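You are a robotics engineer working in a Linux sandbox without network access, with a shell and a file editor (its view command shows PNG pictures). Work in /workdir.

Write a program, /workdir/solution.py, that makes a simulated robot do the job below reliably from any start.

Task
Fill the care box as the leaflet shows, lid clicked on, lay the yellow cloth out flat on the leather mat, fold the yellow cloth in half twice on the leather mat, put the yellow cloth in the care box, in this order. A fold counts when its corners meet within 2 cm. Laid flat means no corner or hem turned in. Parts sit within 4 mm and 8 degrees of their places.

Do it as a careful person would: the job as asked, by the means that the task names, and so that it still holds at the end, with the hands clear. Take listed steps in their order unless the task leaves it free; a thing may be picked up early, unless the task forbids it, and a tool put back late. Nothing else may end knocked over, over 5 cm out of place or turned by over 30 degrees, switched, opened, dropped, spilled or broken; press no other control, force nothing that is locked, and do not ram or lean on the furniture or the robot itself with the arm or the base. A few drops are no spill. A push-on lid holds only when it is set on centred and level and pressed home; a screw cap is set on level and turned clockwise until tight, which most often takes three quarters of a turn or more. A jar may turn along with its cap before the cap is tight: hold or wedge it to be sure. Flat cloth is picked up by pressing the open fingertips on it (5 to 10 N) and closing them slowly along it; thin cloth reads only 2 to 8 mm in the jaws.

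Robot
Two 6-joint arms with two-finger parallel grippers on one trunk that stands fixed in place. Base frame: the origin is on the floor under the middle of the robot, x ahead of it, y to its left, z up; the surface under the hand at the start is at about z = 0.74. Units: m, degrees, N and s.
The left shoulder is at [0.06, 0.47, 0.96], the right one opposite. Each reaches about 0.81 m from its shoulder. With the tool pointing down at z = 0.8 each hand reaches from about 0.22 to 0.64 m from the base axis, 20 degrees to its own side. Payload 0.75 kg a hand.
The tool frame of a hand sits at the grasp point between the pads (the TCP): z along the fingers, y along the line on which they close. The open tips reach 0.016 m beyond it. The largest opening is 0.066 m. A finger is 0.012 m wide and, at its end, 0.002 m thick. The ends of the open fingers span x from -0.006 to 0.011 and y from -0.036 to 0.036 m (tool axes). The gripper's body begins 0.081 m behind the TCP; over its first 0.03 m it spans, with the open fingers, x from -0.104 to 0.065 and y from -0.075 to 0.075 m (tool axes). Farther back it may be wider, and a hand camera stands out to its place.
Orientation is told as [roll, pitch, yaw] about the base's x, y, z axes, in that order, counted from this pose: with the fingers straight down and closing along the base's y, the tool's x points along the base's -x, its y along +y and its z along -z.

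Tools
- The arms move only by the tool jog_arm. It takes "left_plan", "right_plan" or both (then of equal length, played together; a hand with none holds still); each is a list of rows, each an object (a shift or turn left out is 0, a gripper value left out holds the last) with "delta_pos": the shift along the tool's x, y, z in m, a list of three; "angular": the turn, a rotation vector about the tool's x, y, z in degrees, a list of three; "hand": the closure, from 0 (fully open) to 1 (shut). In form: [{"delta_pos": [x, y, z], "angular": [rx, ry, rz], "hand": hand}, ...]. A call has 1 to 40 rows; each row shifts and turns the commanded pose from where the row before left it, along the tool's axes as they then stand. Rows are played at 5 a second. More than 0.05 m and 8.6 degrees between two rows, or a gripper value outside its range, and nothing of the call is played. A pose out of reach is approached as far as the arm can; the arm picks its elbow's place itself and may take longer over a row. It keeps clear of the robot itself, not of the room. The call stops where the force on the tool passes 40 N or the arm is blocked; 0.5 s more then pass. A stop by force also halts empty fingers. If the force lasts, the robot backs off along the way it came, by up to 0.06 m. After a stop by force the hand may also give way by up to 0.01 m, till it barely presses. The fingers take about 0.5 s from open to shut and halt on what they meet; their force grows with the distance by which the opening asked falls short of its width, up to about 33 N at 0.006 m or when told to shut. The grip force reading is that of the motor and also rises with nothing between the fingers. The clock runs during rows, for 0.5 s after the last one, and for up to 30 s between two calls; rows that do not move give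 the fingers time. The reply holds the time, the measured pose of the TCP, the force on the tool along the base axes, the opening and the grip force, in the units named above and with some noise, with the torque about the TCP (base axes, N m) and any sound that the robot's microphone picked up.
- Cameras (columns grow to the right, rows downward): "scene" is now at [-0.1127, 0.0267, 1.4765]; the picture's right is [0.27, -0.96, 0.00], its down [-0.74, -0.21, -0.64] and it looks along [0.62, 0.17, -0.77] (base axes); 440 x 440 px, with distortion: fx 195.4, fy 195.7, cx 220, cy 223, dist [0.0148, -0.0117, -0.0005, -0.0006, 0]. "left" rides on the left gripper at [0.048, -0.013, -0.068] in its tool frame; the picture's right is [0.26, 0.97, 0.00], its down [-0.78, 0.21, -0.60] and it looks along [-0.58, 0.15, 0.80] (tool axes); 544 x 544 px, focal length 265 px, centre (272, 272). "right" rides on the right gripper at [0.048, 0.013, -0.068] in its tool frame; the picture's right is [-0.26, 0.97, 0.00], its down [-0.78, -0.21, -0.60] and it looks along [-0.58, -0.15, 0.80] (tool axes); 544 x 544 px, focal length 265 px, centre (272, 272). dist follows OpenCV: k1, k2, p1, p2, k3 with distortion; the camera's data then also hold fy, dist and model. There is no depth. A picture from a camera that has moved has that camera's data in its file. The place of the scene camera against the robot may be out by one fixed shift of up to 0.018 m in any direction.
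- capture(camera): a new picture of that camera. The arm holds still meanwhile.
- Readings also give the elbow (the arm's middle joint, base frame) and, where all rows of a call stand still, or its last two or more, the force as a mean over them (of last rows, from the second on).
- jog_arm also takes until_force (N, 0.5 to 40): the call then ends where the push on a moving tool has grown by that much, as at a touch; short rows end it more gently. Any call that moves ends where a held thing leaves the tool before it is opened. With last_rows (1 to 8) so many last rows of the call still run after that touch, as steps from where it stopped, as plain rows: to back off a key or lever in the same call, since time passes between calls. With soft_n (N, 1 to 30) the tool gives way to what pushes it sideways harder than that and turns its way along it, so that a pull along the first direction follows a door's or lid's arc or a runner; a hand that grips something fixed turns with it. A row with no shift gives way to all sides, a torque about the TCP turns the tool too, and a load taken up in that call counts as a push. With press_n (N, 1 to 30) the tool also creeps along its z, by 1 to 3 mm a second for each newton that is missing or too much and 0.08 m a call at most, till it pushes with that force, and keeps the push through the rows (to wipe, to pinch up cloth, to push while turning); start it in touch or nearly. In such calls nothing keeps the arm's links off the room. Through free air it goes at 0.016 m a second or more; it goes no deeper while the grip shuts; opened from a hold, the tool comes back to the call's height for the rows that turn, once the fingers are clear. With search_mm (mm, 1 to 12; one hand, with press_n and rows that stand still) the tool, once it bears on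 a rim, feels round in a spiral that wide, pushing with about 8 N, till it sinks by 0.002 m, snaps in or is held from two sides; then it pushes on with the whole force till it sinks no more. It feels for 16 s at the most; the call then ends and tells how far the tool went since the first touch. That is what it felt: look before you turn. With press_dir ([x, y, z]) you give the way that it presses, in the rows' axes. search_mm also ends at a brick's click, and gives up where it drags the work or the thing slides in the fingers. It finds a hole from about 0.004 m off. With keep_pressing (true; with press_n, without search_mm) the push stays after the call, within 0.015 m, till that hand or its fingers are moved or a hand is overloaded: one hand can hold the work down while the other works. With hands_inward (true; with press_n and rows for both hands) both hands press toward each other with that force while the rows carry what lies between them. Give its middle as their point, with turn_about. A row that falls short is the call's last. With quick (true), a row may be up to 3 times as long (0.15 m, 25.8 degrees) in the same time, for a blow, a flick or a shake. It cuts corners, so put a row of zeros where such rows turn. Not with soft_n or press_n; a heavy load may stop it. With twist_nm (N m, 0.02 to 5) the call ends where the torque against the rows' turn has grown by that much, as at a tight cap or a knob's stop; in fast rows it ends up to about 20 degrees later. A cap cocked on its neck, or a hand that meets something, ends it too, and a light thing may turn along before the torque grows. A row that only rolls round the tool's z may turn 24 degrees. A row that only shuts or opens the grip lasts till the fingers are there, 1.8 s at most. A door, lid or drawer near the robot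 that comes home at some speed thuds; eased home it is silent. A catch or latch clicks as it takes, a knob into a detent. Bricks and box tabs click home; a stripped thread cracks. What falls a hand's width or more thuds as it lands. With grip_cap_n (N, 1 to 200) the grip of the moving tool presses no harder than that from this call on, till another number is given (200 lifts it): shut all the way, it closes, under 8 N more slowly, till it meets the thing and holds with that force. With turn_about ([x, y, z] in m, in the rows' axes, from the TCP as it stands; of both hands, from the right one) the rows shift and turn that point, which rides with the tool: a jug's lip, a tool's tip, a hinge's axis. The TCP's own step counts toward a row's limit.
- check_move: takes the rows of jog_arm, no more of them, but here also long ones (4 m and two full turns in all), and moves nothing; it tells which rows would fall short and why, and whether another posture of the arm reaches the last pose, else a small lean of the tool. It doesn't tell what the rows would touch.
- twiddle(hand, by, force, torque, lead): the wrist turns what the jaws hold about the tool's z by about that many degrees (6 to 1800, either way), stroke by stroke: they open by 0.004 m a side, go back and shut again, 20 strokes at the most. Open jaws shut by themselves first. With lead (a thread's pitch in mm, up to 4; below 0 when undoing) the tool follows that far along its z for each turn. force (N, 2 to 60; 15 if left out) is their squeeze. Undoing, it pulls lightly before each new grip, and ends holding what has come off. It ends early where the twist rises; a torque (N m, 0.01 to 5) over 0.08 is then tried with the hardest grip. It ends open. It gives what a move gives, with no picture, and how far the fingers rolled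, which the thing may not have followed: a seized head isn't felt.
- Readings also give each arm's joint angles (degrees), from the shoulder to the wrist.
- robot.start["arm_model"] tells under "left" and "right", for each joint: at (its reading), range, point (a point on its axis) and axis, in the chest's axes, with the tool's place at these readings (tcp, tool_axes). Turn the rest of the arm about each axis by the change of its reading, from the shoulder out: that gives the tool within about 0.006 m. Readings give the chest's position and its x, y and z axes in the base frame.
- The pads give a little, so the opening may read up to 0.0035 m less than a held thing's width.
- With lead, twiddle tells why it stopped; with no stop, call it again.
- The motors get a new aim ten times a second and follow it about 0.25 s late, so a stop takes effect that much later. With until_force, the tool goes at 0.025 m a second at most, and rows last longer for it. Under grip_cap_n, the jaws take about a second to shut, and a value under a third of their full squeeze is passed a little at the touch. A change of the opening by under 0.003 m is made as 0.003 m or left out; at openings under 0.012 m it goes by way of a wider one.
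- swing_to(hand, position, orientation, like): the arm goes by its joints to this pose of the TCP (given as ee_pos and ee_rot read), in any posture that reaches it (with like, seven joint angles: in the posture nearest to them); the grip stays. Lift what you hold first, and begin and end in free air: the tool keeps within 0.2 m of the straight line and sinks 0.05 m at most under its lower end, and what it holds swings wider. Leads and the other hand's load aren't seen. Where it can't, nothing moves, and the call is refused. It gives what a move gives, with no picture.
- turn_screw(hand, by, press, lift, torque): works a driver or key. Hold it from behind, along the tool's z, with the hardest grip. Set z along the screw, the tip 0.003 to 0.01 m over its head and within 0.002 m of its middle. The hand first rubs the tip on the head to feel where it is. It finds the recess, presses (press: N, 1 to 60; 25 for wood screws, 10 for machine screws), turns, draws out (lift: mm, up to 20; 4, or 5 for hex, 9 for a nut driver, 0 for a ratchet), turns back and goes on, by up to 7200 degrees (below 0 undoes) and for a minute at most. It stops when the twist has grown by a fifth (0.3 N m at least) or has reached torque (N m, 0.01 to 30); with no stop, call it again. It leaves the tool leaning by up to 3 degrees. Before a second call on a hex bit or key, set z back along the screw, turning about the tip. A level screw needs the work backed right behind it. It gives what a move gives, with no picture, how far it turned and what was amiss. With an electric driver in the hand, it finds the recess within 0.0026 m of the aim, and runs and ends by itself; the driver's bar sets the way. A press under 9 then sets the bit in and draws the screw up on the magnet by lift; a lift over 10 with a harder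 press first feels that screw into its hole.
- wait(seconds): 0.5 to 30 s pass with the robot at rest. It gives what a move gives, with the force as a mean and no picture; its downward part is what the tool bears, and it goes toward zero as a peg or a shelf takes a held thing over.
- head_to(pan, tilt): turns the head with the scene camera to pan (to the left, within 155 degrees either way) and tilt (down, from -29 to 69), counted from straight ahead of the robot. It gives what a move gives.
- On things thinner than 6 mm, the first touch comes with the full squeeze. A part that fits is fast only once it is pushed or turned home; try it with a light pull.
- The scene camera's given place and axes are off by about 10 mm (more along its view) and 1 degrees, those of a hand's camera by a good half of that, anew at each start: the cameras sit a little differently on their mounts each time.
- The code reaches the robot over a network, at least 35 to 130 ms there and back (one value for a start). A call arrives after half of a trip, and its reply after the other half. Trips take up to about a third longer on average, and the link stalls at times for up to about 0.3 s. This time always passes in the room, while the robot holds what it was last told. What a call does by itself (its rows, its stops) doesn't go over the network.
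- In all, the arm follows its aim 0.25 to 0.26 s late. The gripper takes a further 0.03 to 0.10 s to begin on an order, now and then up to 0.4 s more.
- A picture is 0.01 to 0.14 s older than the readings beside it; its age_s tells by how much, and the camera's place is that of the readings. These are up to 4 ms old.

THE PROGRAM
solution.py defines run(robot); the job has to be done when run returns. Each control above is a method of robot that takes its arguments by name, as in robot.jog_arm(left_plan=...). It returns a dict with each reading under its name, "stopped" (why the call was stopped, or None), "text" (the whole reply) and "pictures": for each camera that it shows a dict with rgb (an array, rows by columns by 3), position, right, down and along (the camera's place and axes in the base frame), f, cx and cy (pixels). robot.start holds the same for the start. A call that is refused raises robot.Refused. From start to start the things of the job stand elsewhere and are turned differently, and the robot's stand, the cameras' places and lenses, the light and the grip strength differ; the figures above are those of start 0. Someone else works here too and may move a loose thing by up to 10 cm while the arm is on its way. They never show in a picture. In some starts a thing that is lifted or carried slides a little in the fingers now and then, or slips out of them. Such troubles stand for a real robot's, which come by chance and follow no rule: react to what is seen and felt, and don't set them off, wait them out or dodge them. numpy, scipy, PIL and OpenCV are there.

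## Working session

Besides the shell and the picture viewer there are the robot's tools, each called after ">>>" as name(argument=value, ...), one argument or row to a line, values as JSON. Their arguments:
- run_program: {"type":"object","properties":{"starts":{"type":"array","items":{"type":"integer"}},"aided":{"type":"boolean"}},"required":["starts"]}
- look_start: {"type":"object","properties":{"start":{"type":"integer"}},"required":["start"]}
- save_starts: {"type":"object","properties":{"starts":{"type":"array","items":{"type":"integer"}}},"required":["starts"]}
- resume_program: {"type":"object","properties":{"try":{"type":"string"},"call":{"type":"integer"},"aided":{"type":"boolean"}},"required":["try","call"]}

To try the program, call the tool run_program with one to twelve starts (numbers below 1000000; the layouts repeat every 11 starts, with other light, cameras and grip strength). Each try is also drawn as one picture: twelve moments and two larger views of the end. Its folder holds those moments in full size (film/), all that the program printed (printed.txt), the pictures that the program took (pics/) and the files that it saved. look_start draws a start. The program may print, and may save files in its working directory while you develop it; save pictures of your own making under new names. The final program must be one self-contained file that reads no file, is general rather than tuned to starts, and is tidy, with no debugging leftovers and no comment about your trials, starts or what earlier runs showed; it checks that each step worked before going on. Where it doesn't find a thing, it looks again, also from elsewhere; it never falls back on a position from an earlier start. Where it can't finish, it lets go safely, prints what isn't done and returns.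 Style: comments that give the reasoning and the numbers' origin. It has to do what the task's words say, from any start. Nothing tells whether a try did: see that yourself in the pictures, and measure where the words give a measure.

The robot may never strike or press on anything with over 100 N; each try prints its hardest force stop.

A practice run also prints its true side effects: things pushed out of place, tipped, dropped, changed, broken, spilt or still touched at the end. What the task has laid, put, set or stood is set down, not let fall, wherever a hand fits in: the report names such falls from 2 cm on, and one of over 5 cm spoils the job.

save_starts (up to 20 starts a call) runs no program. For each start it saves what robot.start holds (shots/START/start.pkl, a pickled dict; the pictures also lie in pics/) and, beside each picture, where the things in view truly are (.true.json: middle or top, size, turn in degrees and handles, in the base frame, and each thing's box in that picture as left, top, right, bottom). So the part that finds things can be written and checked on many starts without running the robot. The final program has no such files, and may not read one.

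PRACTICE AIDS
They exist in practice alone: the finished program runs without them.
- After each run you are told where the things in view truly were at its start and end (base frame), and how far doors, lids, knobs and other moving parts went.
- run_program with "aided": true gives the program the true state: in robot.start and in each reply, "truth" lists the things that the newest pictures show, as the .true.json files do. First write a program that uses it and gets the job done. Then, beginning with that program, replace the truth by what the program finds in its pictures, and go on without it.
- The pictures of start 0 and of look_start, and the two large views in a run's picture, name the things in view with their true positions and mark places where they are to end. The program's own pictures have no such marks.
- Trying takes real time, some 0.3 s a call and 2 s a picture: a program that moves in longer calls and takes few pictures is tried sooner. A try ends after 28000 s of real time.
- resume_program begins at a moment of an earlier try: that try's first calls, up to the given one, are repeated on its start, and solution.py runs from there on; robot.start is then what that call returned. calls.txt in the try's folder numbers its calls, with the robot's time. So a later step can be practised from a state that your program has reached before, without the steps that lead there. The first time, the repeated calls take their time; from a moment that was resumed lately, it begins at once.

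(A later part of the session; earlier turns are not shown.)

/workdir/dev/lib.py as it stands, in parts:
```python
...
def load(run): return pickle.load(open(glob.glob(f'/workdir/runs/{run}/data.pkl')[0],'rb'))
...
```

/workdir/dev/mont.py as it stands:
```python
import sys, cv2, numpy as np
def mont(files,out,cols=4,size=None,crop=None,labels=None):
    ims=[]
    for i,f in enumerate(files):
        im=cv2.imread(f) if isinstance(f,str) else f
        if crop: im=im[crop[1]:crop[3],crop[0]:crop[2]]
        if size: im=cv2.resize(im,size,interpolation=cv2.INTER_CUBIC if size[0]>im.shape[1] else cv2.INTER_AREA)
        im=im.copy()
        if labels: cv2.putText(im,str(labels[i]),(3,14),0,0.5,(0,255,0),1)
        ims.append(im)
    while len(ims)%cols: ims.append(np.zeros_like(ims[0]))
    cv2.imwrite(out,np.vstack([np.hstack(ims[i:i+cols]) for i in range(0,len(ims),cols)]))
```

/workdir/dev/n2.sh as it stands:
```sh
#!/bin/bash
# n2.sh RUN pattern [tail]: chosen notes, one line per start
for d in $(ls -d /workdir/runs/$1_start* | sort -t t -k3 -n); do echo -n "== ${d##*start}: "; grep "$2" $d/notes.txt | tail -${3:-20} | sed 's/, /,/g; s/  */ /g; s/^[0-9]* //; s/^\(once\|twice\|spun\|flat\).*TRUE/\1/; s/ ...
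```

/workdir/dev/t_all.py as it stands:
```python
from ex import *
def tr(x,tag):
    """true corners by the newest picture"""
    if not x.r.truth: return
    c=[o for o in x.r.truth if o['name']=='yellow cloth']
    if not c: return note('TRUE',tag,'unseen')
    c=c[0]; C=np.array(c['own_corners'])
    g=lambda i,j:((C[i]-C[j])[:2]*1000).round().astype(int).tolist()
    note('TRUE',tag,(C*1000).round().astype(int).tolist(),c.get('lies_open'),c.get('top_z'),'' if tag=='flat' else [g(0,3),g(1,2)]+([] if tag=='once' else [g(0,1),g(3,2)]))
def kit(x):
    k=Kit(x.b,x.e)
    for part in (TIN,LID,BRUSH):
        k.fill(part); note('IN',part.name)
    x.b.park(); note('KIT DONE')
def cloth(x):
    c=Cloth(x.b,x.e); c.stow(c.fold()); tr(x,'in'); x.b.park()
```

```bash
cd /workdir; sed -n 120,252p src/b_motion.py; cat dev/queue.txt | head -30; python3 - <<'E'
import sys; sys.path.insert(0,'/workdir/dev')
from lib import *
for r in sorted(glob.glob('/workdir/runs/15[6-9]_*'))+sorted(glob.glob('/workdir/runs/160_*')):
    n=r.split('/')[-1]
    try: d=load(n)
    except: continue
    o=[]
    for p in d['pics']:
        if p['tag'] in('probe shut','snap landed'): s=p['state']; o.append('%s %.1f %.0fN'%(p['tag'][-6:],1000*s['left_width'],s['left_finger_force']))
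    print(n,o)
E
```

```text
    def resync(self, hand):
        """After a stop the command stands where the tool does."""
        self.command[hand] = self.reading(hand)
        self.aim[hand] = self.pose(hand)
        self.angles[hand] = self.arms[hand].inverse(*self.reading(hand))
        self.trim[hand], self.lead[hand], self.pressed_at[hand] = np.zeros(6), np.zeros(6), np.inf

    def line(self, hand, start, goal, step, turn=7.0, count=None):
        """Poses along a straight line; the roll goes the way the wrist can turn."""
        arm, ends = self.arms[hand], []
        for pos, axes in (start, goal):
            yaw, tilt, toward = attitude_parts(axes)
            out = arm.outward(pos - arm.HAND * axes[:, 2])
            ends.append(np.r_[pos, out + wrap(yaw - out), tilt * heading(toward)[:2]])
        gap = ends[1] - ends[0]
        count = count or int(np.ceil(max(norm(gap[:3]) / step, norm(gap[3:]) / turn, 1)))
        points = [ends[0] + gap * k / count for k in range(1, count + 1)]
        return [(v[:3], attitude(v[3], norm(v[4:]), bearing(v[4:]))) for v in points]

    def rows(self, hand, poses):
        """jog_arm rows for true poses; advances the tracked command."""
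        arm, trim, rows = self.arms[hand], self.trim[hand], []
        for pos, axes in poses:
            self.aim[hand] = (pos, axes)
            pos, axes = arm.read_pose(pos, axes)
            angles = arm.inverse(pos, axes) + trim
            self.lead[hand] = np.clip(self.lead[hand] + wrap(angles - self.angles[hand]) / 0.2, -1, 1)
            self.angles[hand] = angles
            # The shoulder's friction and sag grow with the load, so with the reach.
            out = norm((pos - arm.shoulder)[:2])
            friction = np.array([0.08, 0.1 + 1.1 * out, 0.2, 0.15, 0.15, 0.05])
            sag = np.array([0, max(2.4 * out - 0.55, 0), 0, 0, 0, 0])
            pos, axes = arm.shifted(pos, axes, trim + self.lead[hand] * friction - sag)
            beyond = arm.stretch(pos, axes) - 0.600      # a command out of reach would be lost
            if beyond > 0:
                pos = pos - beyond * unit(pos - arm.HAND * axes[:, 2] - arm.shoulder)
            last_pos, last_axes = self.command[hand]
            shift, turn = last_axes.T @ (pos - last_pos), rot_vec(last_axes.T @ axes)
            shift *= min(1.0, 0.049 / max(norm(shift), 1e-9))         # a row's limits
            turn *= min(1.0, np.radians(8.4) / max(norm(turn), 1e-9))
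            self.command[hand] = (last_pos + last_axes @ shift, last_axes @ rot(turn))
            rows.append({"delta_pos": shift.tolist(), "angular": np.degrees(turn).tolist()})
        return rows

    def play(self, plans, **options):
        """Plays rows for one or both hands.  Returns whether they ended early."""
        count = max(len(rows) for rows in plans.values())
        for first in range(0, count, 40):
            size = min(40, count - first)
            call = {h + "_plan": (rows[first:first + size] + [{}] * size)[:size] for h, rows in plans.items()}
            self.state = self.robot.jog_arm(**call, **options)
            self.heard += self.state.get("heard") or ""
            if self.state["stopped"]:
                break
        # A row that falls short ends the call for both hands, and only the distance left over tells of it.
        # The height is not known while a press has moved the command.
        self.short = any(norm((self.command[hand][0] - self.reading(hand)[0])
                              * [1, 1, "press_n" not in options and self.pressed_at[hand] == np.inf]) > 0.04 for hand in plans)
        if self.short and not self.state["stopped"] and "until_force" not in options: note("SHORT", [(h, (1000 * self.pose(h)[0]).round().tolist(), (1000 * self.aim[h][0]).round().tolist()) for h in plans])
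        for hand in plans:
            height = self.pose(hand)[0][2]
            sunk = (height - self.aim[hand][0][2]) * UP
            if self.state["stopped"] or self.short:
                self.resync(hand)
            elif "press_n" in options or height > self.pressed_at[hand] + 0.005:
                # A press moves the command down by itself; how far past the contact shows once the hand has risen.
                self.command[hand] = self.command[hand][0] + sunk, self.command[hand][1]
                arm, self.pressed_at[hand] = self.arms[hand], np.inf
                if "press_n" in options:
                    self.aim[hand], self.pressed_at[hand] = raised(self.aim[hand], sunk[2]), height
                else:                           # the trim's upward part goes too, or both would grow with every press
                    pos, axes = arm.shifted(*self.aim[hand], self.trim[hand])
                    extra = pos[2] - self.aim[hand][0][2]
                    self.command[hand] = raised(self.command[hand], -extra)
                    self.trim[hand] = wrap(arm.inverse(pos - extra * UP, axes) - arm.inverse(*self.aim[hand]))
                self.angles[hand] = arm.inverse(*arm.read_pose(*self.aim[hand])) + self.trim[hand]
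        return self.state["stopped"] or self.short

    def move(self, hand, *way, step=0.04, opening=None, **options):
        """Moves one hand through (position, axes) way points."""
        poses = []
        for pos, axes in way:
            start = poses[-1] if poses else self.aim[hand]
            poses += self.line(hand, start, (np.asarray(pos, float), axes), step)
        rows = self.rows(hand, poses)
        if opening is not None:
            rows[0]["hand"] = 1 - opening / MAX_OPEN
        return self.play({hand: rows}, **options)

    def shift(self, hand, by, **options):
        pos, axes = self.aim[hand]
        return self.move(hand, (pos + by, axes), **options)

    def move_both(self, *way, step=0.03, **options):
        """Moves both hands in step through {hand: (position, axes)} way points."""
        poses, last = {h: [] for h in HANDS}, dict(self.aim)
        for goal in way:
            goal = {h: (np.asarray(goal[h][0], float), goal[h][1]) for h in HANDS}
            count = max(len(self.line(h, last[h], goal[h], step)) for h in HANDS)
            for hand in HANDS:
                poses[hand] += self.line(hand, last[hand], goal[hand], step, count=count)
            last = goal
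        return self.play({h: self.rows(h, poses[h]) for h in HANDS}, **options)

    def settle(self, *hands, within=0.0015, tries=4):
        """Trims the command until the hands are read at their aims."""
        for _ in range(tries):
            plans = {}
            for hand in hands:
                arm, (pos, axes), (now, now_axes) = self.arms[hand], self.aim[hand], self.pose(hand)
                if norm(pos - now) > within or norm(rot_vec(axes @ now_axes.T)) > 7 * within:
                    miss = wrap(arm.inverse(pos, axes) - arm.inverse(now, now_axes))
                    self.trim[hand] = np.clip(self.trim[hand] + 0.8 * miss, -4, 4)
                    plans[hand] = self.rows(hand, [self.aim[hand]])
            if not plans:
                return
            self.play(plans)

    def set_opening(self, hands, opening, rows=1, **options):
        plans = {}
        for hand in hands:
            widths = np.linspace(self.width(hand), opening, rows + 1)[1:]
            plans[hand] = [{"hand": float(np.clip(1 - w / MAX_OPEN, 0, 1))} for w in widths]
        return self.play(plans, **options)

    def shut(self, hand, force):
        """Closes the fingers and returns the width of what they meet."""
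        self.play({hand: [{"hand": 1.0}]}, grip_cap_n=force)
        self.play({hand: [{}]})
        return self.width(hand)

    def press(self, hand, force, rows, **options):
156_start0 []
157_start1 []
158_start0 ['e shut 1.8 33N', 'landed 1.8 33N']
158_start1 ['e shut 6.8 6N', 'landed 1.6 32N']
158_start10 ['e shut 8.6 22N', 'landed 2.3 9N']
158_start11 ['e shut 5.3 4N', 'landed 1.9 33N']
158_start12 ['e shut 6.3 5N', 'landed 1.8 29N']
158_start16 ['e shut 2.2 5N', 'landed 2.2 5N']
158_start2 []
158_start3 ['e shut 7.6 25N', 'landed 2.3 11N']
158_start5 ['e shut 3.2 6N', 'landed 1.8 33N']
158_start6 ['e shut 5.5 4N', 'landed 1.6 32N']
158_start8 ['e shut 3.2 5N', 'landed 1.7 29N']
158_start9 ['e shut 2.0 6N', 'landed 2.0 6N']
159_start0 ['e shut 3.0 33N', 'landed 2.7 33N', 'e shut 5.3 3N']
159_start1 []
159_start10 ['e shut 3.2 3N', 'landed 3.1 3N', 'e shut 8.3 14N']
159_start11 ['e shut 2.3 33N', 'landed 1.9 33N', 'e shut 7.2 12N']
159_start12 ['e shut 3.0 29N', 'landed 3.0 29N', 'e shut 2.2 29N']
159_start16 ['e shut 1.9 29N', 'landed 1.9 29N', 'e shut 3.3 29N']
159_start2 ['e shut 2.4 22N', 'landed 2.4 22N', 'e shut 6.7 5N']
159_start3 ['e shut 2.7 27N', 'landed 2.7 26N', 'e shut 4.9 3N']
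159_start5 ['e shut 2.2 33N', 'landed 2.2 33N', 'e shut 9.7 32N']
159_start6 ['e shut 2.3 32N', 'landed 2.2 33N', 'e shut 6.1 10N']
159_start8 ['e shut 5.5 4N', 'landed 2.3 29N', 'e shut 4.6 6N']
159_start9 ['e shut 2.0 33N', 'landed 2.0 33N', 'e shut 8.8 18N']
160_start22 ['e shut 5.5 6N', 'landed 5.3 5N', 'e shut 5.1 32N']
160_start23 ['e shut 4.6 3N', 'landed 1.8 31N', 'e shut 3.6 10N']
160_start24 []
160_start25 ['e shut 7.2 12N', 'landed 1.8 33N', 'e shut 3.0 33N']
160_start26 ['e shut 2.1 32N', 'landed 2.1 32N', 'e shut 4.6 8N']
160_start27 []
160_start28 ['e shut 6.1 5N', 'landed 2.0 33N', 'e shut 5.4 5N']
160_start29 ['e shut 1.7 25N', 'landed 1.7 25N']
160_start30 []
160_start31 ['e shut 8.2 28N', 'landed 2.2 11N']
160_start32 []
160_start33 ['e shut 5.7 3N', 'landed 2.7 33N', 'e shut 5.5 4N']
```

```bash
cd /workdir; grep -n 'wend\|gcap' dev/t_*.py | cut -c1-220 | tail -20; ls -lt --time-style=+%H:%M dev/t_*.py | head -24 | awk '{print $6,$7}' | tr '\n' ' '; echo; ls -d --time-style=+%H:%M -lt runs/1[3-5]*_start* | awk '{split($7,a,"_"); c[a[1]]++; t[a[1]]=$6} END{for(k in c) print k,c[k],t[k]}' | sort | tr '\n' ';'; echo; cat dev/t_x1.py dev/t_y1.py | cut -c1-260 | head -120
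```

```text
22:57 dev/t_w.py 22:13 dev/t_x2.py 21:52 dev/t_y1.py 20:20 dev/t_x1.py 20:10 dev/t_w9.py 19:52 dev/t_w8.py 19:44 dev/t_w7.py 19:33 dev/t_w5.py 19:16 dev/t_w6.py 18:39 dev/t_w4.py 18:39 dev/t_v9.py 18:32 dev/t_w3.py 18:27 dev/t_w2.py 18:23 dev/t_w1.py 18:00 dev/t_v7.py 17:53 dev/t_v8.py 17:16 dev/t_v6.py 17:00 dev/t_v5.py 16:27 dev/t_v4.py 15:50 dev/t_f1.py 15:40 dev/t_v3.py 15:23 dev/t_tri.py 14:43 dev/t_v2.py 13:44 dev/t_v1.py 
runs/130 1 18:22;runs/131 1 18:27;runs/132 1 18:29;runs/133 1 18:32;runs/134 1 18:37;runs/135 1 18:41;runs/136 1 18:43;runs/137 12 18:52;runs/138 1 19:03;runs/139 1 19:10;runs/140 1 19:13;runs/141 1 19:19;runs/142 1 19:22;runs/143 1 19:28;runs/144 1 19:30;runs/145 11 19:37;runs/146 1 19:47;runs/147 1 19:49;runs/148 1 20:00;runs/149 1 20:08;runs/150 1 20:13;runs/151 1 20:16;runs/152 12 20:28;runs/153 12 20:59;runs/154 12 21:21;runs/155 12 21:36;runs/156 1 22:01;runs/157 1 22:09;runs/158 12 22:15;runs/159 12 22:33;
from t_all import *
def rise(b,hand,by=0.001):
    z0=b.pose(hand)[0][2]; b.move(hand,raised(b.aim[hand],0.007),step=0.01); k=0
    while b.pose(hand)[0][2]<z0+by and k<5: b.move(hand,raised(b.aim[hand],0.002),step=0.01); k+=1
    return round(1000*(b.pose(hand)[0][2]-z0),1)
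def hempinch2(c,hems,left,ins,stop,force=7,op=44,tag=''):
    b=c.body; pose=c.touching('left',hems-ins/1000*left,bearing(-left),22); r=None
    if not stop: c.pinch('left',pose,op/1000,force=force)
    else:
        c.seat('left',pose,op/1000,0.0013,force)
        b.press('left',force,[{'hand':float(1-w/66)} for w in np.linspace(op,stop,6)[1:]]+[{}],grip_cap_n=200); snap('g'+tag)
        r=rise(b,'left')
        if b.set_opening(['left'],0.0,3,grip_cap_n=SQUEEZE) or b.width('left')>0.006: b.play({'left':[{'hand':1.0},{},{}]},grip_cap_n=200)
    snap('s'+tag); w=b.width('left'); note('HEM',ins,stop,force,op,'r',r,'w',w); return w
def undo(c):
    b=c.body; b.set_opening(['left'],0.008,1,grip_cap_n=200); b.press('left',6,[{}]*4)
    b.press('left',5,[{'hand':float(1-w/66)} for w in np.linspace(8,48,6)[1:]]+[{}]); b.shift('left',0.025*UP,step=0.012)
VAR=[(12,16,7),(12,0,3),(24,18,7),(12,24,7)]
def fold2(c,s,i):
    b,place=c.body,c.middle-[0,0.06,0]
    s=c.turn_to(s,place,90,-3); probe('spun'); hems,crease,left=c.side_grips(s)
    for k in range(3):
        w=hempinch2(c,hems,left,*VAR[(i+k)%4],tag=str(k))
        if 0.00235<w<0.006 or k==2: break
        undo(c); probe('undone')
    for ins in (0.012,0.016):
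        if c.pinch('right',c.touching('right',crease+ins*left,bearing(left),35)): break
    both=c.ridge({h:b.pose(h) for h in HANDS}); c.carry(both(0,0.06,1),step=0.012); snap('6cm')
    c.drape(both,0.1,10); s=c.look(place-[0.03,0,0],0.28,0.004); tell('twice',s); probe('end')
def go(x):
    c=Cloth(x.b,x.e); i=[0,1,2,3,5,6,8,9,10,11,12,16].index(START)
    Kit(x.b,x.e).place_box()
    s=c.lay_out(True,2)
    Sheet.is_rectangle=lambda *a:True
    fold2(c,c.fold_once(s),i)
from t_all import *
def lowpose(c,edge,inward,thick,opening,gap):
    yaw = wrap(bearing(inward) + 90, 180)
    pos, axes = c.touching("left", at_height(edge, c.z + thick / 2) + (opening / 2 - gap) * inward, yaw)
    turned = rot(thick / opening * np.cross(inward, UP)) @ axes
    return pos + TIP * (axes - turned)[:, 2], turned
def close(c,w0,w1,inward,force=7,n=7,k=0.6):
    b=c.body; pos,axes=b.aim['left']
    rows=b.rows('left',[(pos+t*k*(w0-w1)*inward,axes) for t in np.linspace(0,1,n+1)[1:]])
    for row,w in zip(rows,np.linspace(w0,w1,n+1)[1:]): row['hand']=1-w/MAX_OPEN
    return b.press('left',force,rows+[{}],grip_cap_n=200)
def trial(x,c,side,v):
    b=c.body; s=c.look(c.middle,0.34,0.001); inward=s.left*(1 if side=='R' else -1)
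    edge=s.edge(s.corners[1 if side=='R' else 2]-v.get('at',0.07)*s.ahead,-inward)
    op=v.get('op',0.05)
    if v.get('pre'):
        c.seat('left',lowpose(c,edge,inward,0.0,0.044,-0.007),0.044,0.0013,7)
        close(c,0.044,0.044-v['pre'],inward,n=4,k=0.5); b.shift('left',0.02*UP,step=0.01); snap('pre')
    pose=lowpose(c,edge,inward,v.get('th',0.0035),op,v.get('gap',0.005))
    c.seat('left',pose,op,0.0013,v.get('f',7))
    if close(c,op,0,inward,v.get('f',7)) or b.width('left')>0.006: b.press('left',7,[{'hand':1.0},{},{}],grip_cap_n=200)
    snap('shut'); o=T(x.r.truth,'yellow cloth'); C=np.array(o['own_corners'])*1000; i,j=(1,2) if side=='R' else (0,3)
    note('TR',side,v,'w %.1f'%(1000*b.width('left')),'top',round(1000*o['top_z']),'z',C[[i,j],2].round().tolist(),'gap',(C[j]-C[i])[:2].round().tolist(),'far',C[1-i,:2].round().tolist())
    b.set_opening(['left'],0.01,1,grip_cap_n=200); close(c,0.01,op,inward,5,n=5,k=0.5); b.shift('left',0.03*UP,step=0.012); b.set_opening(['left'],MAX_OPEN)
V=[dict(th=0.005),dict(pre=0.016,gap=-0.003,th=0.002),dict(op=0.06),dict(pre=0.016),dict(th=0.002),dict(f=3),dict(op=0.042),dict()]
def go(x):
    c=Cloth(x.b,x.e); i=[0,1,2,5,6,8,9,16].index(START)
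    for k in range(4): trial(x,c,'RL'[k%2],V[(i+[0,3,5,6][k])%8])
```

```bash
cd /workdir; for r in 152 153 154 155 158; do echo "#### $r"; dev/n2.sh $r ' P \(once\|shut\|landed\|mid\|end\)\|width' 7 | sed 's/A \[[0-9,]*\] D \[[-0-9,]*\]//g' | cut -c1-260; done; sed -n 88,110p dev/i_cloth_159.py | head -5; grep -n -A16 'def plough' dev/i_cloth_ctx16.py dev/i_cloth_tent17.py dev/i_cloth_plough.py.bak | cut -c1-200
```

```text
#### 152
== 0: w18|w18|once  CB [-3,2] 760|w88|w|w2|end  B [0,-20,1] C [-1,-27,1] 772|
== 1: w2|w18|w2|once  CB [-5,5] 757|w2|w|w|
== 2: w22|w21|w21|w21|once  CB [-1,3] 758|w22|end  B [-1,8,1] C [-1,10,0] 760|
== 3: w19|w23|w15|w19|once  CB [2,4] 755|w23|w23|
== 5: w22|w18|w18|once  CB [1,3] 758|w22|w25|end  B [14,-30,2] C [18,-27,1] 765|
== 6: w19|w22|w19|w18|
== 8: w2|w2|w2|w2|once  CB [-4,4] 761|w26|end  B [-2,11,0] C [55,-60,0] 765|
== 9: w2|w2|w2|w2|once  CB [0,1] 757|w2|end  B [0,3,1] C [5,5,0] 758|
== 10: w22|w21|w2|once  CB [2,4] 756|w21|w19|end  B [-21,-2,2] C [14,-53,7] 770|
== 11: w|w|w|w23|w27|w23|w23|
== 12: w2|w2|w2|w2|once  CB [2,0] 760|w25|end  B [-14,15,1] C [-12,24,0] 761|
== 16: w19|w19|w19|once  CB [-3,3] 762|w96|w22|end  B [-2,2,0] C [58,-70,0] 768|
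#### 153
== 0: w18|w2|once  CB [-2,2] 757|w2|w2|w9|w27|
== 1: w24|w2|w18|w2|w22|w3|w24|
== 2: w26|w19|w19|w19|w21|w19|w38|
== 3: w23|w27|w|w19|w23|w27|w23|
== 5: w22|w22|w|w25|w22|w32|w25|
== 6: w17|w16|w16|w16|w17|w24|w22|
== 8: w2|once  CB [-33,-12] 757|w23|w2|w17|w2|w2|
== 9: w17|w|w2|w2|w2|w17|w24|
== 10: w21|w21|w35|w21|w|w2|w25|
== 11: w19|w19|w27|w19|w19|w87|w15|
== 12: w2|w77|w27|w2|w|w5|w2|
== 16: w|w19|w7|w|w22|w26|w3|
#### 154
== 0: w2|w2|w2|w2|once  CB [-4,-2] 757|w25|end  B [5,-11,0] C [53,-74,0] 770|
== 1: w2|w2|w2|w16|once  CB [-1,-2] 757|w24|end  B [3,-14,1] C [31,-86,7] 772|
== 2: w22|w22|w21|w19|once  CB [2,-1] 755|w26|end  B [20,-17,0] C [53,-24,1] 776|
== 3: w19|w23|w23|w19|once  CB [3,-2] 755|w23|end  B [12,-17,2] C [30,-13,0] 769|
== 5: w22|w18|w22|w18|once  CB [-9,-6] 760|w29|end  B [8,-4,0] C [48,-78,7] 771|
== 6: w19|w22|w22|w2|once  CB [3,-7] 770|w28|end  B [15,-19,1] C [32,-20,0] 767|
== 8: w2|w17|once  CB [-2,-3] 756|w26|end  B [-6,-1,1] C [15,-2,0] 768|w64|shut  B [2,2,1] C [-15,5,0] 770|
== 9: w2|w2|w2|w2|once  CB [3,-5] 752|w24|end  B [13,-23,2] C [31,-21,0] 773|
== 10: w21|w43|w21|w2|once  CB [-1,-4] 756|w26|end  B [7,23,1] C [8,27,0] 760|
== 11: w19|w23|w23|w23|
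== 12: w2|w2|once  CB [4,-3] 753|w22|end  B [-7,5,2] C [17,2,0] 766|w4|shut  B [5,-5,2] C [-16,0,0] 764|
== 16: w22|w22|w19|w22|once  CB [-10,-9] 759|w22|end  B [-12,3,0] C [48,-75,0] 770|
#### 155
== 0: w2|w18|once  CB [3,-3] 755|w53|shut  CB [0,-4] 763|landed  B [-6,-93,9] C [-6,-95,5] 778|end  B [26,-21,-1] C [25,-21,0] 760|
== 1: w2|w2|once  CB [4,-2] 755|w3|shut  CB [2,-3] 764|landed  B [-15,-88,10] C [-15,-92,5] 781|end  B [17,-17,-2] C [18,-20,-1] 763|
== 2: w21|w19|once  CB [-1,-7] 755|w24|shut  CB [-7,-3] 775|landed  B [-32,-21,44] C [-31,-66,50] 796|end  B [-5,11,1] C [-13,4,23] 768|
== 3: w|w23|once  CB [-44,-24] 759|w23|shut  CB [-50,-1] 763|landed  B [-51,-50,1] C [-47,-58,23] 778|end  B [-50,-51,1] C [-48,-10,10] 767|
== 5: w22|once  CB [-1,-1] 755|w22|shut  CB [-3,-1] 768|landed  B [-32,-79,14] C [-23,-74,13] 797|end  B [9,-1,0] C [5,-13,0] 762|w|
== 6: w19|once  CB [2,-2] 766|w49|shut  CB [0,-4] 762|landed  B [-13,-77,16] C [-11,-80,10] 781|end  B [10,-11,-1] C [10,-13,0] 757|w|
== 8: once  CB [0,-1] 756|w81|shut  CB [-22,5] 768|landed  B [-16,-58,22] C [-41,-52,13] 791|end  B [12,18,3] C [2,17,2] 758|w12|shut  B [19,-11,3] C [16,-2,3] 758|
== 9: once  CB [1,-2] 756|w24|shut  CB [-10,-1] 764|landed  B [-3,-72,20] C [-10,-67,23] 789|end  B [10,-4,2] C [1,-10,16] 761|w24|shut  B [-4,-11,1] C [-11,-3,15] 761|
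== 10: w21|w19|once  CB [-29,-16] 757|w3|shut  CB [-30,16] 771|landed  B [-15,-17,36] C [-46,-38,31] 785|end  B [2,-5,3] C [-40,15,0] 763|
== 11: w19|w19|once  CB [-32,-12] 757|w23|shut  CB [-30,13] 761|landed  B [-53,-88,34] C [-54,-61,37] 785|end  B [-10,5,3] C [-42,-21,14] 773|
== 12: 
== 16: w19|once  CB [-1,-3] 756|w22|shut  CB [-3,-4] 777|landed  B [-32,-74,19] C [-20,-65,23] 783|end  B [-8,21,1] C [-10,5,5] 768|w|
#### 158
== 0: w2|once  CB [-1,-5] 755|w3|w18|shut  CB [4,-2] 766|landed  B [-63,-86,26] C [18,-167,-1] 781|end  B [-24,-3,5] C [12,-168,1] 774|
== 1: w18|once  CB [4,1] 753|w298|w68|shut  CB [12,0] 759|landed  B [-1,-79,-3] C [39,-179,-5] 782|end  B [-25,3,14] C [42,-165,-4] 786|
== 2: w|
== 3: w19|once  CB [-2,-3] 756|w304|w76|shut  CB [-4,5] 767|landed  B [-24,-78,25] C [-61,-113,13] 779|end  B [3,-12,29] C [-33,-91,10] 774|
== 5: w22|once  CB [4,2] 754|w299|w32|shut  CB [6,2] 757|landed  B [-25,-78,1] C [2,-182,-2] 776|end  B [-24,-59,24] C [1,-182,-2] 774|
== 6: w35|once  CB [-6,-16] 757|w304|w55|shut  CB [-6,-11] 768|landed  B [-33,-123,3] C [61,-153,0] 790|end  B [-59,-100,2] C [60,-132,0] 776|
== 8: w2|once  CB [-3,-1] 760|w299|w32|shut  CB [-1,4] 764|landed  B [-22,-81,2] C [8,-183,-2] 780|end  B [-9,-59,3] C [13,-179,-2] 767|
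== 9: w17|once  CB [-3,-5] 757|w306|w2|shut  CB [-4,-3] 761|landed  B [-74,-103,0] C [-47,-215,-1] 780|end  B [-81,-87,0] C [-45,-212,-1] 769|
== 10: w21|once  CB [1,0] 753|w301|w86|shut  CB [5,3] 769|landed  B [-27,-71,26] C [-12,-42,4] 783|end  B [6,-47,19] C [3,-42,3] 776|
== 11: w23|once  CB [-1,1] 754|w304|w53|shut  CB [11,5] 770|landed  B [-17,-84,19] C [-84,-122,42] 789|end  B [-6,-38,7] C [-91,-85,39] 785|
== 12: w2|once  CB [3,0] 753|w283|w63|shut  CB [3,0] 758|landed  B [-21,-79,2] C [37,-156,-3] 780|end  B [-8,-54,2] C [37,-155,-4] 778|
== 16: w19|once  CB [0,-3] 756|w307|w22|shut  CB [0,-2] 760|landed  B [-19,-81,2] C [-2,-182,-1] 778|end  B [4,-72,7] C [48,-175,0] 769|
    def rub(self, hand, force, *way, step=0.006):
        """Presses on where the hand stands, and goes on pressing through some poses."""
        body, poses = self.body, []
        body.press(hand, force + 3, [{}] * 4)   # the joints' friction may pass for a lighter touch
        for pose in way:
dev/i_cloth_ctx16.py:68:    def plough(self, edge, inward, thick, opening=0.05):
dev/i_cloth_ctx16.py-69-        """Grips all layers at an edge; a pinch from above takes only the top one.
dev/i_cloth_ctx16.py-70-
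dev/i_cloth_ctx16.py-71-        One finger stands still on the cloth and pins its layers.  The other, lower by
dev/i_cloth_ctx16.py-72-        the cloth's thickness, comes along the mat and ploughs the edge up against it.
dev/i_cloth_ctx16.py-73-        """
dev/i_cloth_ctx16.py-74-        yaw = wrap(bearing(inward) + 90, 180)
dev/i_cloth_ctx16.py-75-        pos, axes = self.touching("left", at_height(edge, self.z + thick / 2) + (opening / 2 - 0.005) * inward, yaw)
dev/i_cloth_ctx16.py-76-        turned = rot(thick / opening * np.cross(inward, UP)) @ axes
dev/i_cloth_ctx16.py-77-        return self.pinch("left", (pos + TIP * (axes - turned)[:, 2], turned), opening, 0.6 * opening * inward, 200)
dev/i_cloth_ctx16.py-78-
dev/i_cloth_ctx16.py-79-    def rub(self, hand, force, *way, step=0.006):
dev/i_cloth_ctx16.py-80-        """Presses on where the hand stands, and goes on pressing through some poses."""
dev/i_cloth_ctx16.py-81-        body, poses = self.body, []
dev/i_cloth_ctx16.py-82-        body.press(hand, force + 3, [{}] * 4)   # the joints' friction may pass for a lighter touch
dev/i_cloth_ctx16.py-83-        for pose in way:
dev/i_cloth_ctx16.py-84-            poses += body.line(hand, poses[-1] if poses else body.aim[hand], pose, step, turn=6)
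--
dev/i_cloth_tent17.py:68:    def plough(self, edge, inward, thick, opening=0.05):
dev/i_cloth_tent17.py-69-        """Grips all layers at an edge; a pinch from above takes only the top one.
dev/i_cloth_tent17.py-70-
dev/i_cloth_tent17.py-71-        One finger stands still on the cloth and pins its layers.  The other, lower by
dev/i_cloth_tent17.py-72-        the cloth's thickness, comes along the mat and ploughs the edge up against it.
dev/i_cloth_tent17.py-73-        """
dev/i_cloth_tent17.py-74-        yaw = wrap(bearing(inward) + 90, 180)
dev/i_cloth_tent17.py-75-        pos, axes = self.touching("left", at_height(edge, self.z + thick / 2) + (opening / 2 - 0.005) * inward, yaw)
dev/i_cloth_tent17.py-76-        turned = rot(thick / opening * np.cross(inward, UP)) @ axes
dev/i_cloth_tent17.py-77-        return self.pinch("left", (pos + TIP * (axes - turned)[:, 2], turned), opening, 0.6 * opening * inward, 200)
dev/i_cloth_tent17.py-78-
dev/i_cloth_tent17.py-79-    def rub(self, hand, force, *way, step=0.006):
dev/i_cloth_tent17.py-80-        """Presses on where the hand stands, and goes on pressing through some poses."""
dev/i_cloth_tent17.py-81-        body, poses = self.body, []
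dev/i_cloth_tent17.py-82-        body.press(hand, force + 3, [{}] * 4)   # the joints' friction may pass for a lighter touch
dev/i_cloth_tent17.py-83-        for pose in way:
dev/i_cloth_tent17.py-84-            poses += body.line(hand, poses[-1] if poses else body.aim[hand], pose, step, turn=6)
--
dev/i_cloth_plough.py.bak:59:    def plough(self, edge, inward, thick, opening=0.05):
dev/i_cloth_plough.py.bak-60-        """Grips all layers at an edge; a pinch from above takes only the top one.
dev/i_cloth_plough.py.bak-61-
dev/i_cloth_plough.py.bak-62-        One finger stands still on the cloth and pins its layers.  The other, lower by
dev/i_cloth_plough.py.bak-63-        the cloth's thickness, comes along the mat and ploughs the edge up against it.
dev/i_cloth_plough.py.bak-64-        """
dev/i_cloth_plough.py.bak-65-        yaw = wrap(bearing(inward) + 90, 180)
dev/i_cloth_plough.py.bak-66-        pos, axes = self.touching("left", at_height(edge, self.z + thick / 2) + (opening / 2 - 0.005) * inward, yaw)
dev/i_cloth_plough.py.bak-67-        turned = rot(thick / opening * np.cross(inward, UP)) @ axes
dev/i_cloth_plough.py.bak-68-        return self.pinch("left", (pos + TIP * (axes - turned)[:, 2], turned), opening, 0.6 * opening * inward, 200)
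dev/i_cloth_plough.py.bak-69-
dev/i_cloth_plough.py.bak-70-    def rub(self, hand, force, *way, step=0.006):
dev/i_cloth_plough.py.bak-71-        """Presses on where the hand stands, and goes on pressing through some poses."""
dev/i_cloth_plough.py.bak-72-        body, poses = self.body, []
dev/i_cloth_plough.py.bak-73-        body.press(hand, force + 3, [{}] * 4)   # the joints' friction may pass for a lighter touch
dev/i_cloth_plough.py.bak-74-        for pose in way:
dev/i_cloth_plough.py.bak-75-            poses += body.line(hand, poses[-1] if poses else body.aim[hand], pose, step, turn=6)
```

```bash
cd /workdir; cat dev/t_x2.py dev/t_all.py; sed -n 1,119p src/b_motion.py; cat src/g_cloth_vision.py
```

```text
from t_all import *
def go(x):
    Cloth.find_pair=None
    c=Cloth(x.b,x.e)
    Kit(x.b,x.e).place_box()
    Cloth.is_flat=lambda self,s: s.share>0.88
    s=c.lay_out(True,2)
    Sheet.is_rectangle=lambda *a:True
    s=c.fold_twice(c.fold_once(s))
    C=np.array(T(x.r.truth,'yellow cloth')['own_corners'])
    if np.linalg.norm(C[:,None]-C,axis=2).max()<0.035: c.stow(s)
from ex import *
def tr(x,tag):
    """true corners by the newest picture"""
    if not x.r.truth: return
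    c=[o for o in x.r.truth if o['name']=='yellow cloth']
    if not c: return note('TRUE',tag,'unseen')
    c=c[0]; C=np.array(c['own_corners'])
    g=lambda i,j:((C[i]-C[j])[:2]*1000).round().astype(int).tolist()
    note('TRUE',tag,(C*1000).round().astype(int).tolist(),c.get('lies_open'),c.get('top_z'),'' if tag=='flat' else [g(0,3),g(1,2)]+([] if tag=='once' else [g(0,1),g(3,2)]))
def kit(x):
    k=Kit(x.b,x.e)
    for part in (TIN,LID,BRUSH):
        k.fill(part); note('IN',part.name)
    x.b.park(); note('KIT DONE')
def cloth(x):
    c=Cloth(x.b,x.e); c.stow(c.fold()); tr(x,'in'); x.b.park()
# ----------------------------------------------------------------------------
# Arms
# ----------------------------------------------------------------------------
CLEAR_Z = 0.86       # the TCP, and a part that it holds, pass over all that lies about
PARKED = {"left": np.array([0.33, 0.47, 1.08]), "right": np.array([0.33, -0.42, 1.08])}


class Arm:
    """Closed-form model of one arm, and its true pose against the read one.

    The link sizes are those of robot.start["arm_model"].  The true joint angles
    differ from the read ones by an offset each, and the fingers sit a little off
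    the TCP; `offsets` holds these nine numbers, which are fitted to pictures.
    """

    UPPER, UPPER_SKEW = np.hypot(0.06, 0.3), np.degrees(np.arctan2(0.06, 0.3))
    FORE, HAND = 0.3, 0.2
    REACH = 0.588        # shoulder to wrist; straight is 0.606, where the arm is limp

    def __init__(self, side, start):
        self.side = side
        self.sign = -1.0 if side == "left" else 1.0      # the arms mirror each other
        self.shoulder = np.add(start["arm_model"][side]["point"][1], start["chest position"]).round(3)
        self.offsets = np.zeros(9)

    def forward(self, q):
        base = about_z(self.sign * q[0])
        fore = base @ about_y(q[1] + q[2])
        axes = fore @ about_z(self.sign * q[3]) @ about_y(q[4]) @ about_z(self.sign * q[5])
        elbow = self.shoulder + self.UPPER * (base @ about_y(q[1] + self.UPPER_SKEW))[:, 2]
        return elbow + self.FORE * fore[:, 2] + self.HAND * axes[:, 2], axes

    def stretch(self, pos, axes):
        """Distance from the shoulder to the wrist."""
        return norm(pos - self.HAND * axes[:, 2] - self.shoulder)

    def inverse(self, pos, axes):
        """Joint angles with the elbow up and the forearm rolled by less than a quarter turn."""
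        wrist = pos - self.HAND * axes[:, 2] - self.shoulder
        a, b = self.UPPER, self.FORE
        bend = np.arccos(np.clip((wrist @ wrist - a * a - b * b) / (2 * a * b), -1, 1))
        upper = np.degrees(np.arctan2(np.hypot(wrist[0], wrist[1]), wrist[2])
                           - np.arctan2(b * np.sin(bend), a + b * np.cos(bend)))
        bend = np.degrees(bend)
        m = (about_z(bearing(wrist)) @ about_y(upper + bend)).T @ axes
        roll = wrap(bearing(m[:, 2]), 180)
        m = about_z(-roll) @ m
        return np.array([self.sign * bearing(wrist), upper - self.UPPER_SKEW, bend + self.UPPER_SKEW,
                         self.sign * roll, bearing([m[2, 2], m[0, 2]]), self.sign * bearing([m[1, 1], m[1, 0]])])

    def shifted(self, pos, axes, by):
        """The pose after each joint has turned `by` further."""
        q = self.inverse(pos, axes)
        (p0, a0), (p1, a1) = self.forward(q), self.forward(q + by)
        return pos + p1 - p0, a1 @ a0.T @ axes

    def true_pose(self, pos, axes):
        pos, axes = self.shifted(pos, axes, self.offsets[:6])
        return pos + axes @ self.offsets[6:], axes

    def read_pose(self, pos, axes):
        return self.shifted(pos - axes @ self.offsets[6:], axes, -self.offsets[:6])

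    def outward(self, pos):
        """Bearing of a place from the shoulder."""
        return bearing(np.asarray(pos)[:2] - self.shoulder[:2])

    def reaches(self, pos, axes):
        """Within reach, with some degrees to spare.  The wrist may be straight only in the arm's plane."""
        q = self.inverse(pos, axes)
        return (0.2 < self.stretch(pos, axes) <= self.REACH and q[1] < 69 and q[4] < 120 and abs(q[5]) < 168
                and abs(q[3]) < (70 if q[4] > 15 else 3))

    def leaning(self, tip, yaw, level=False, least=0.0, reach=REACH):
        """The most upright tool axes that bring the fingertips to `tip`.

        With `level` the hand leans about its closing line only, so that both
        fingertips are equally high.
        """
        toward = self.outward(tip)
        if level:
            toward = yaw if abs(wrap(yaw - toward)) <= 90 else yaw + 180
        for tilt in np.arange(least, 70, 1.0):
            axes = attitude(yaw, tilt, toward)
            pos = tip - TIP * axes[:, 2]
            if self.stretch(pos, axes) <= reach and self.inverse(pos, axes)[1] < 67:
                break
        return axes


class Body:
    """Moves the hands between true poses.

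    jog_arm takes steps from the commanded pose, so that pose is tracked here.
    Each joint's command leads the way it goes by its friction (`lead`, -1 to 1),
    and carries a `trim` for what the readings show to be left over.
    """

    def __init__(self, robot):
        self.robot = robot
        self.state, self.heard, self.short = robot.start, "", False
        self.arms = {h: Arm(h, robot.start) for h in HANDS}
        self.command, self.aim, self.trim, self.lead, self.angles, self.pressed_at = {}, {}, {}, {}, {}, {}
        for hand in HANDS:
            self.resync(hand)

    def reading(self, hand):
        turn = Rotation.from_euler("xyz", self.state[hand + "_ee_rot"], degrees=True)
        return np.array(self.state[hand + "_ee_pos"]), turn.as_matrix() @ FINGERS_DOWN

    def pose(self, hand):
        return self.arms[hand].true_pose(*self.reading(hand))

    def fingertips(self, hand):
        pos, axes = self.pose(hand)
        return pos + TIP * axes[:, 2]

    def width(self, hand):
        return self.state[hand + "_width"]
# ----------------------------------------------------------------------------
# Seeing the cloth
# ----------------------------------------------------------------------------
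CLOTH_SIDE = 0.298
CORNER_WAYS = np.array([[-1, -1, 0], [1, -1, 0], [1, 1, 0], [-1, 1, 0]])     # near right, far right, far left, near left


class Corner:
    """A tip of the cloth's outline, the directions of its two hems, anticlockwise, and whether it is sharp and square."""

    def __init__(self, tip, hems, z, square):
        self.tip, self.hems, self.square = at_height(tip, z), [at_height(hem, 0) for hem in hems], square


def outlines(mask, area):
    """The outlines of a mask's patches, anticlockwise, a point to the millimetre."""
    found = []
    for contour in cv2.findContours(np.uint8(mask > 0.5), cv2.RETR_EXTERNAL, cv2.CHAIN_APPROX_NONE)[0]:
        if cv2.contourArea(contour) * area.cell ** 2 > 0.03 ** 2:
            cols, rows = contour[::-1, 0].T
            points = ndimage.gaussian_filter1d(area.place(rows, cols), 1.0, axis=0, mode="wrap")
            run = np.r_[0, np.cumsum(np.linalg.norm(np.diff(points, axis=0), axis=1))]
            along = np.arange(0, run[-1], 0.001)
            points = np.stack([np.interp(along, run, points[:, i]) for i in (0, 1)], 1)
            found.append(points if cv2.contourArea(np.float32(points), oriented=True) > 0 else points[::-1])
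    return found


def cross(a, b):
    return a[..., 0] * b[..., 1] - a[..., 1] * b[..., 0]


def inner_angles(points, arm):
    """The angle at each point of an outline, between the points `arm` millimetres before and after it."""
    ahead, behind = np.roll(points, -arm, 0) - points, np.roll(points, arm, 0) - points
    return np.degrees(np.arctan2(cross(ahead, behind), (ahead * behind).sum(1))) % 360


def seen_corners(view, area, z):
    """The tips of the cloth's outline."""
    corners = []
    hidden = view.flatten(view.mask("dark") * (1 - view.mask("cloth")) - 1, area, z) > -0.5
    hidden = cv2.dilate(cv2.morphologyEx(np.uint8(hidden), cv2.MORPH_OPEN, np.ones((7, 7))), np.ones((7, 7)))
    for points in outlines(view.flatten(view.mask("cloth"), area, z), area):
        seen = area.look_up(hidden, points) == 0
        angle = inner_angles(points, 14)
        for i in np.flatnonzero((angle == ndimage.minimum_filter1d(angle, 21, mode="wrap")) & (angle < 155)):
            if not seen[np.arange(i - 16, i + 17) % len(points)].all():
                continue
            lines, lengths = [], []
            for way in (1, -1):
                side = points[(i + way * np.arange(3, 40)) % len(points)]
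                middle = side[:20].mean(0)
                along = np.linalg.svd(side[:20] - middle)[2][0]
                along *= np.sign(along @ (middle - points[i]))
                astray = abs(cross(along, side - middle)) > 0.001 + 0.00012 * np.arange(len(side))
                lengths.append(0.003 + 0.001 * np.argmax(np.r_[astray, True]))
                lines.append((middle, along))
            (p, a), (q, b) = lines
            between = np.degrees(np.arctan2(cross(a, b), a @ b))
            tip = p + a * cross(q - p, b) / (cross(a, b) or 1.0)
            if min(lengths) > 0.018 and 55 < between < 120 and norm(tip - points[i]) < 0.004:
                corners.append(Corner(tip, [a, b], z, True))
            else:
                corners.append(Corner(points[i], [heading(bearing(a + b) + turn) for turn in (-40, 40)], z, False))
    return corners


class Sheet:
    """The cloth's outline from above, taken as a quadrilateral."""

    def __init__(self, views, area, z):
        weights = [cv2.erode(view.shows(area, z), np.ones((9, 9))) for view in views]
        mask = sum(w * view.flatten(view.mask("cloth"), area, z) for w, view in zip(weights, views))
        patches = outlines(cv2.GaussianBlur(mask / (sum(weights) + 1e-6), (0, 0), 1.0), area)
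        if not patches:
            raise Miss("the cloth is not to be seen")
        flat = np.float32(max(patches, key=len))
        self.outline = np.c_[flat, np.full(len(flat), z)]
        self.hidden = (area.look_up(cv2.erode(sum(weights), np.ones((7, 7))), flat) < 0.5).any()
        moments = cv2.moments(flat * 1000)
        self.share = moments["m00"] / (1000 * CLOTH_SIDE) ** 2          # of the whole cloth's area
        self.centre = np.array([moments["m10"] / moments["m00"] / 1000, moments["m01"] / moments["m00"] / 1000, z])
        self.yaw = wrap(cv2.minAreaRect(flat * 1000)[2], 90)
        self.ahead, self.left = heading(self.yaw), heading(self.yaw + 90)
        farthest = (self.outline @ about_z(self.yaw) @ CORNER_WAYS.T).argmax(0)
        self.corners, self.angles = self.outline[farthest], inner_angles(flat, 25)[farthest]
        self.sides = np.linalg.norm(np.roll(self.corners, -1, 0) - self.corners, axis=1)
        self.diagonals = np.linalg.norm(self.corners[:2] - self.corners[2:], axis=1)

    def is_rectangle(self, depth, width, within):
        return (abs(self.sides - [depth, width, depth, width]).max() < within
                and abs(self.diagonals - np.hypot(depth, width)).max() < 1.2 * within)

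    def edge(self, point, outward):
        """Where the line through a point leaves the outline, in the direction `outward`."""
        near = self.outline[abs(cross(outward, self.outline - point)) < 0.006]
        beyond = (near - point) @ outward
        if not len(near):
            raise Miss("the cloth is out of shape")
        return at_height(point, self.centre[2]) + outward * np.median(beyond[beyond > beyond.max() - 0.01])
```

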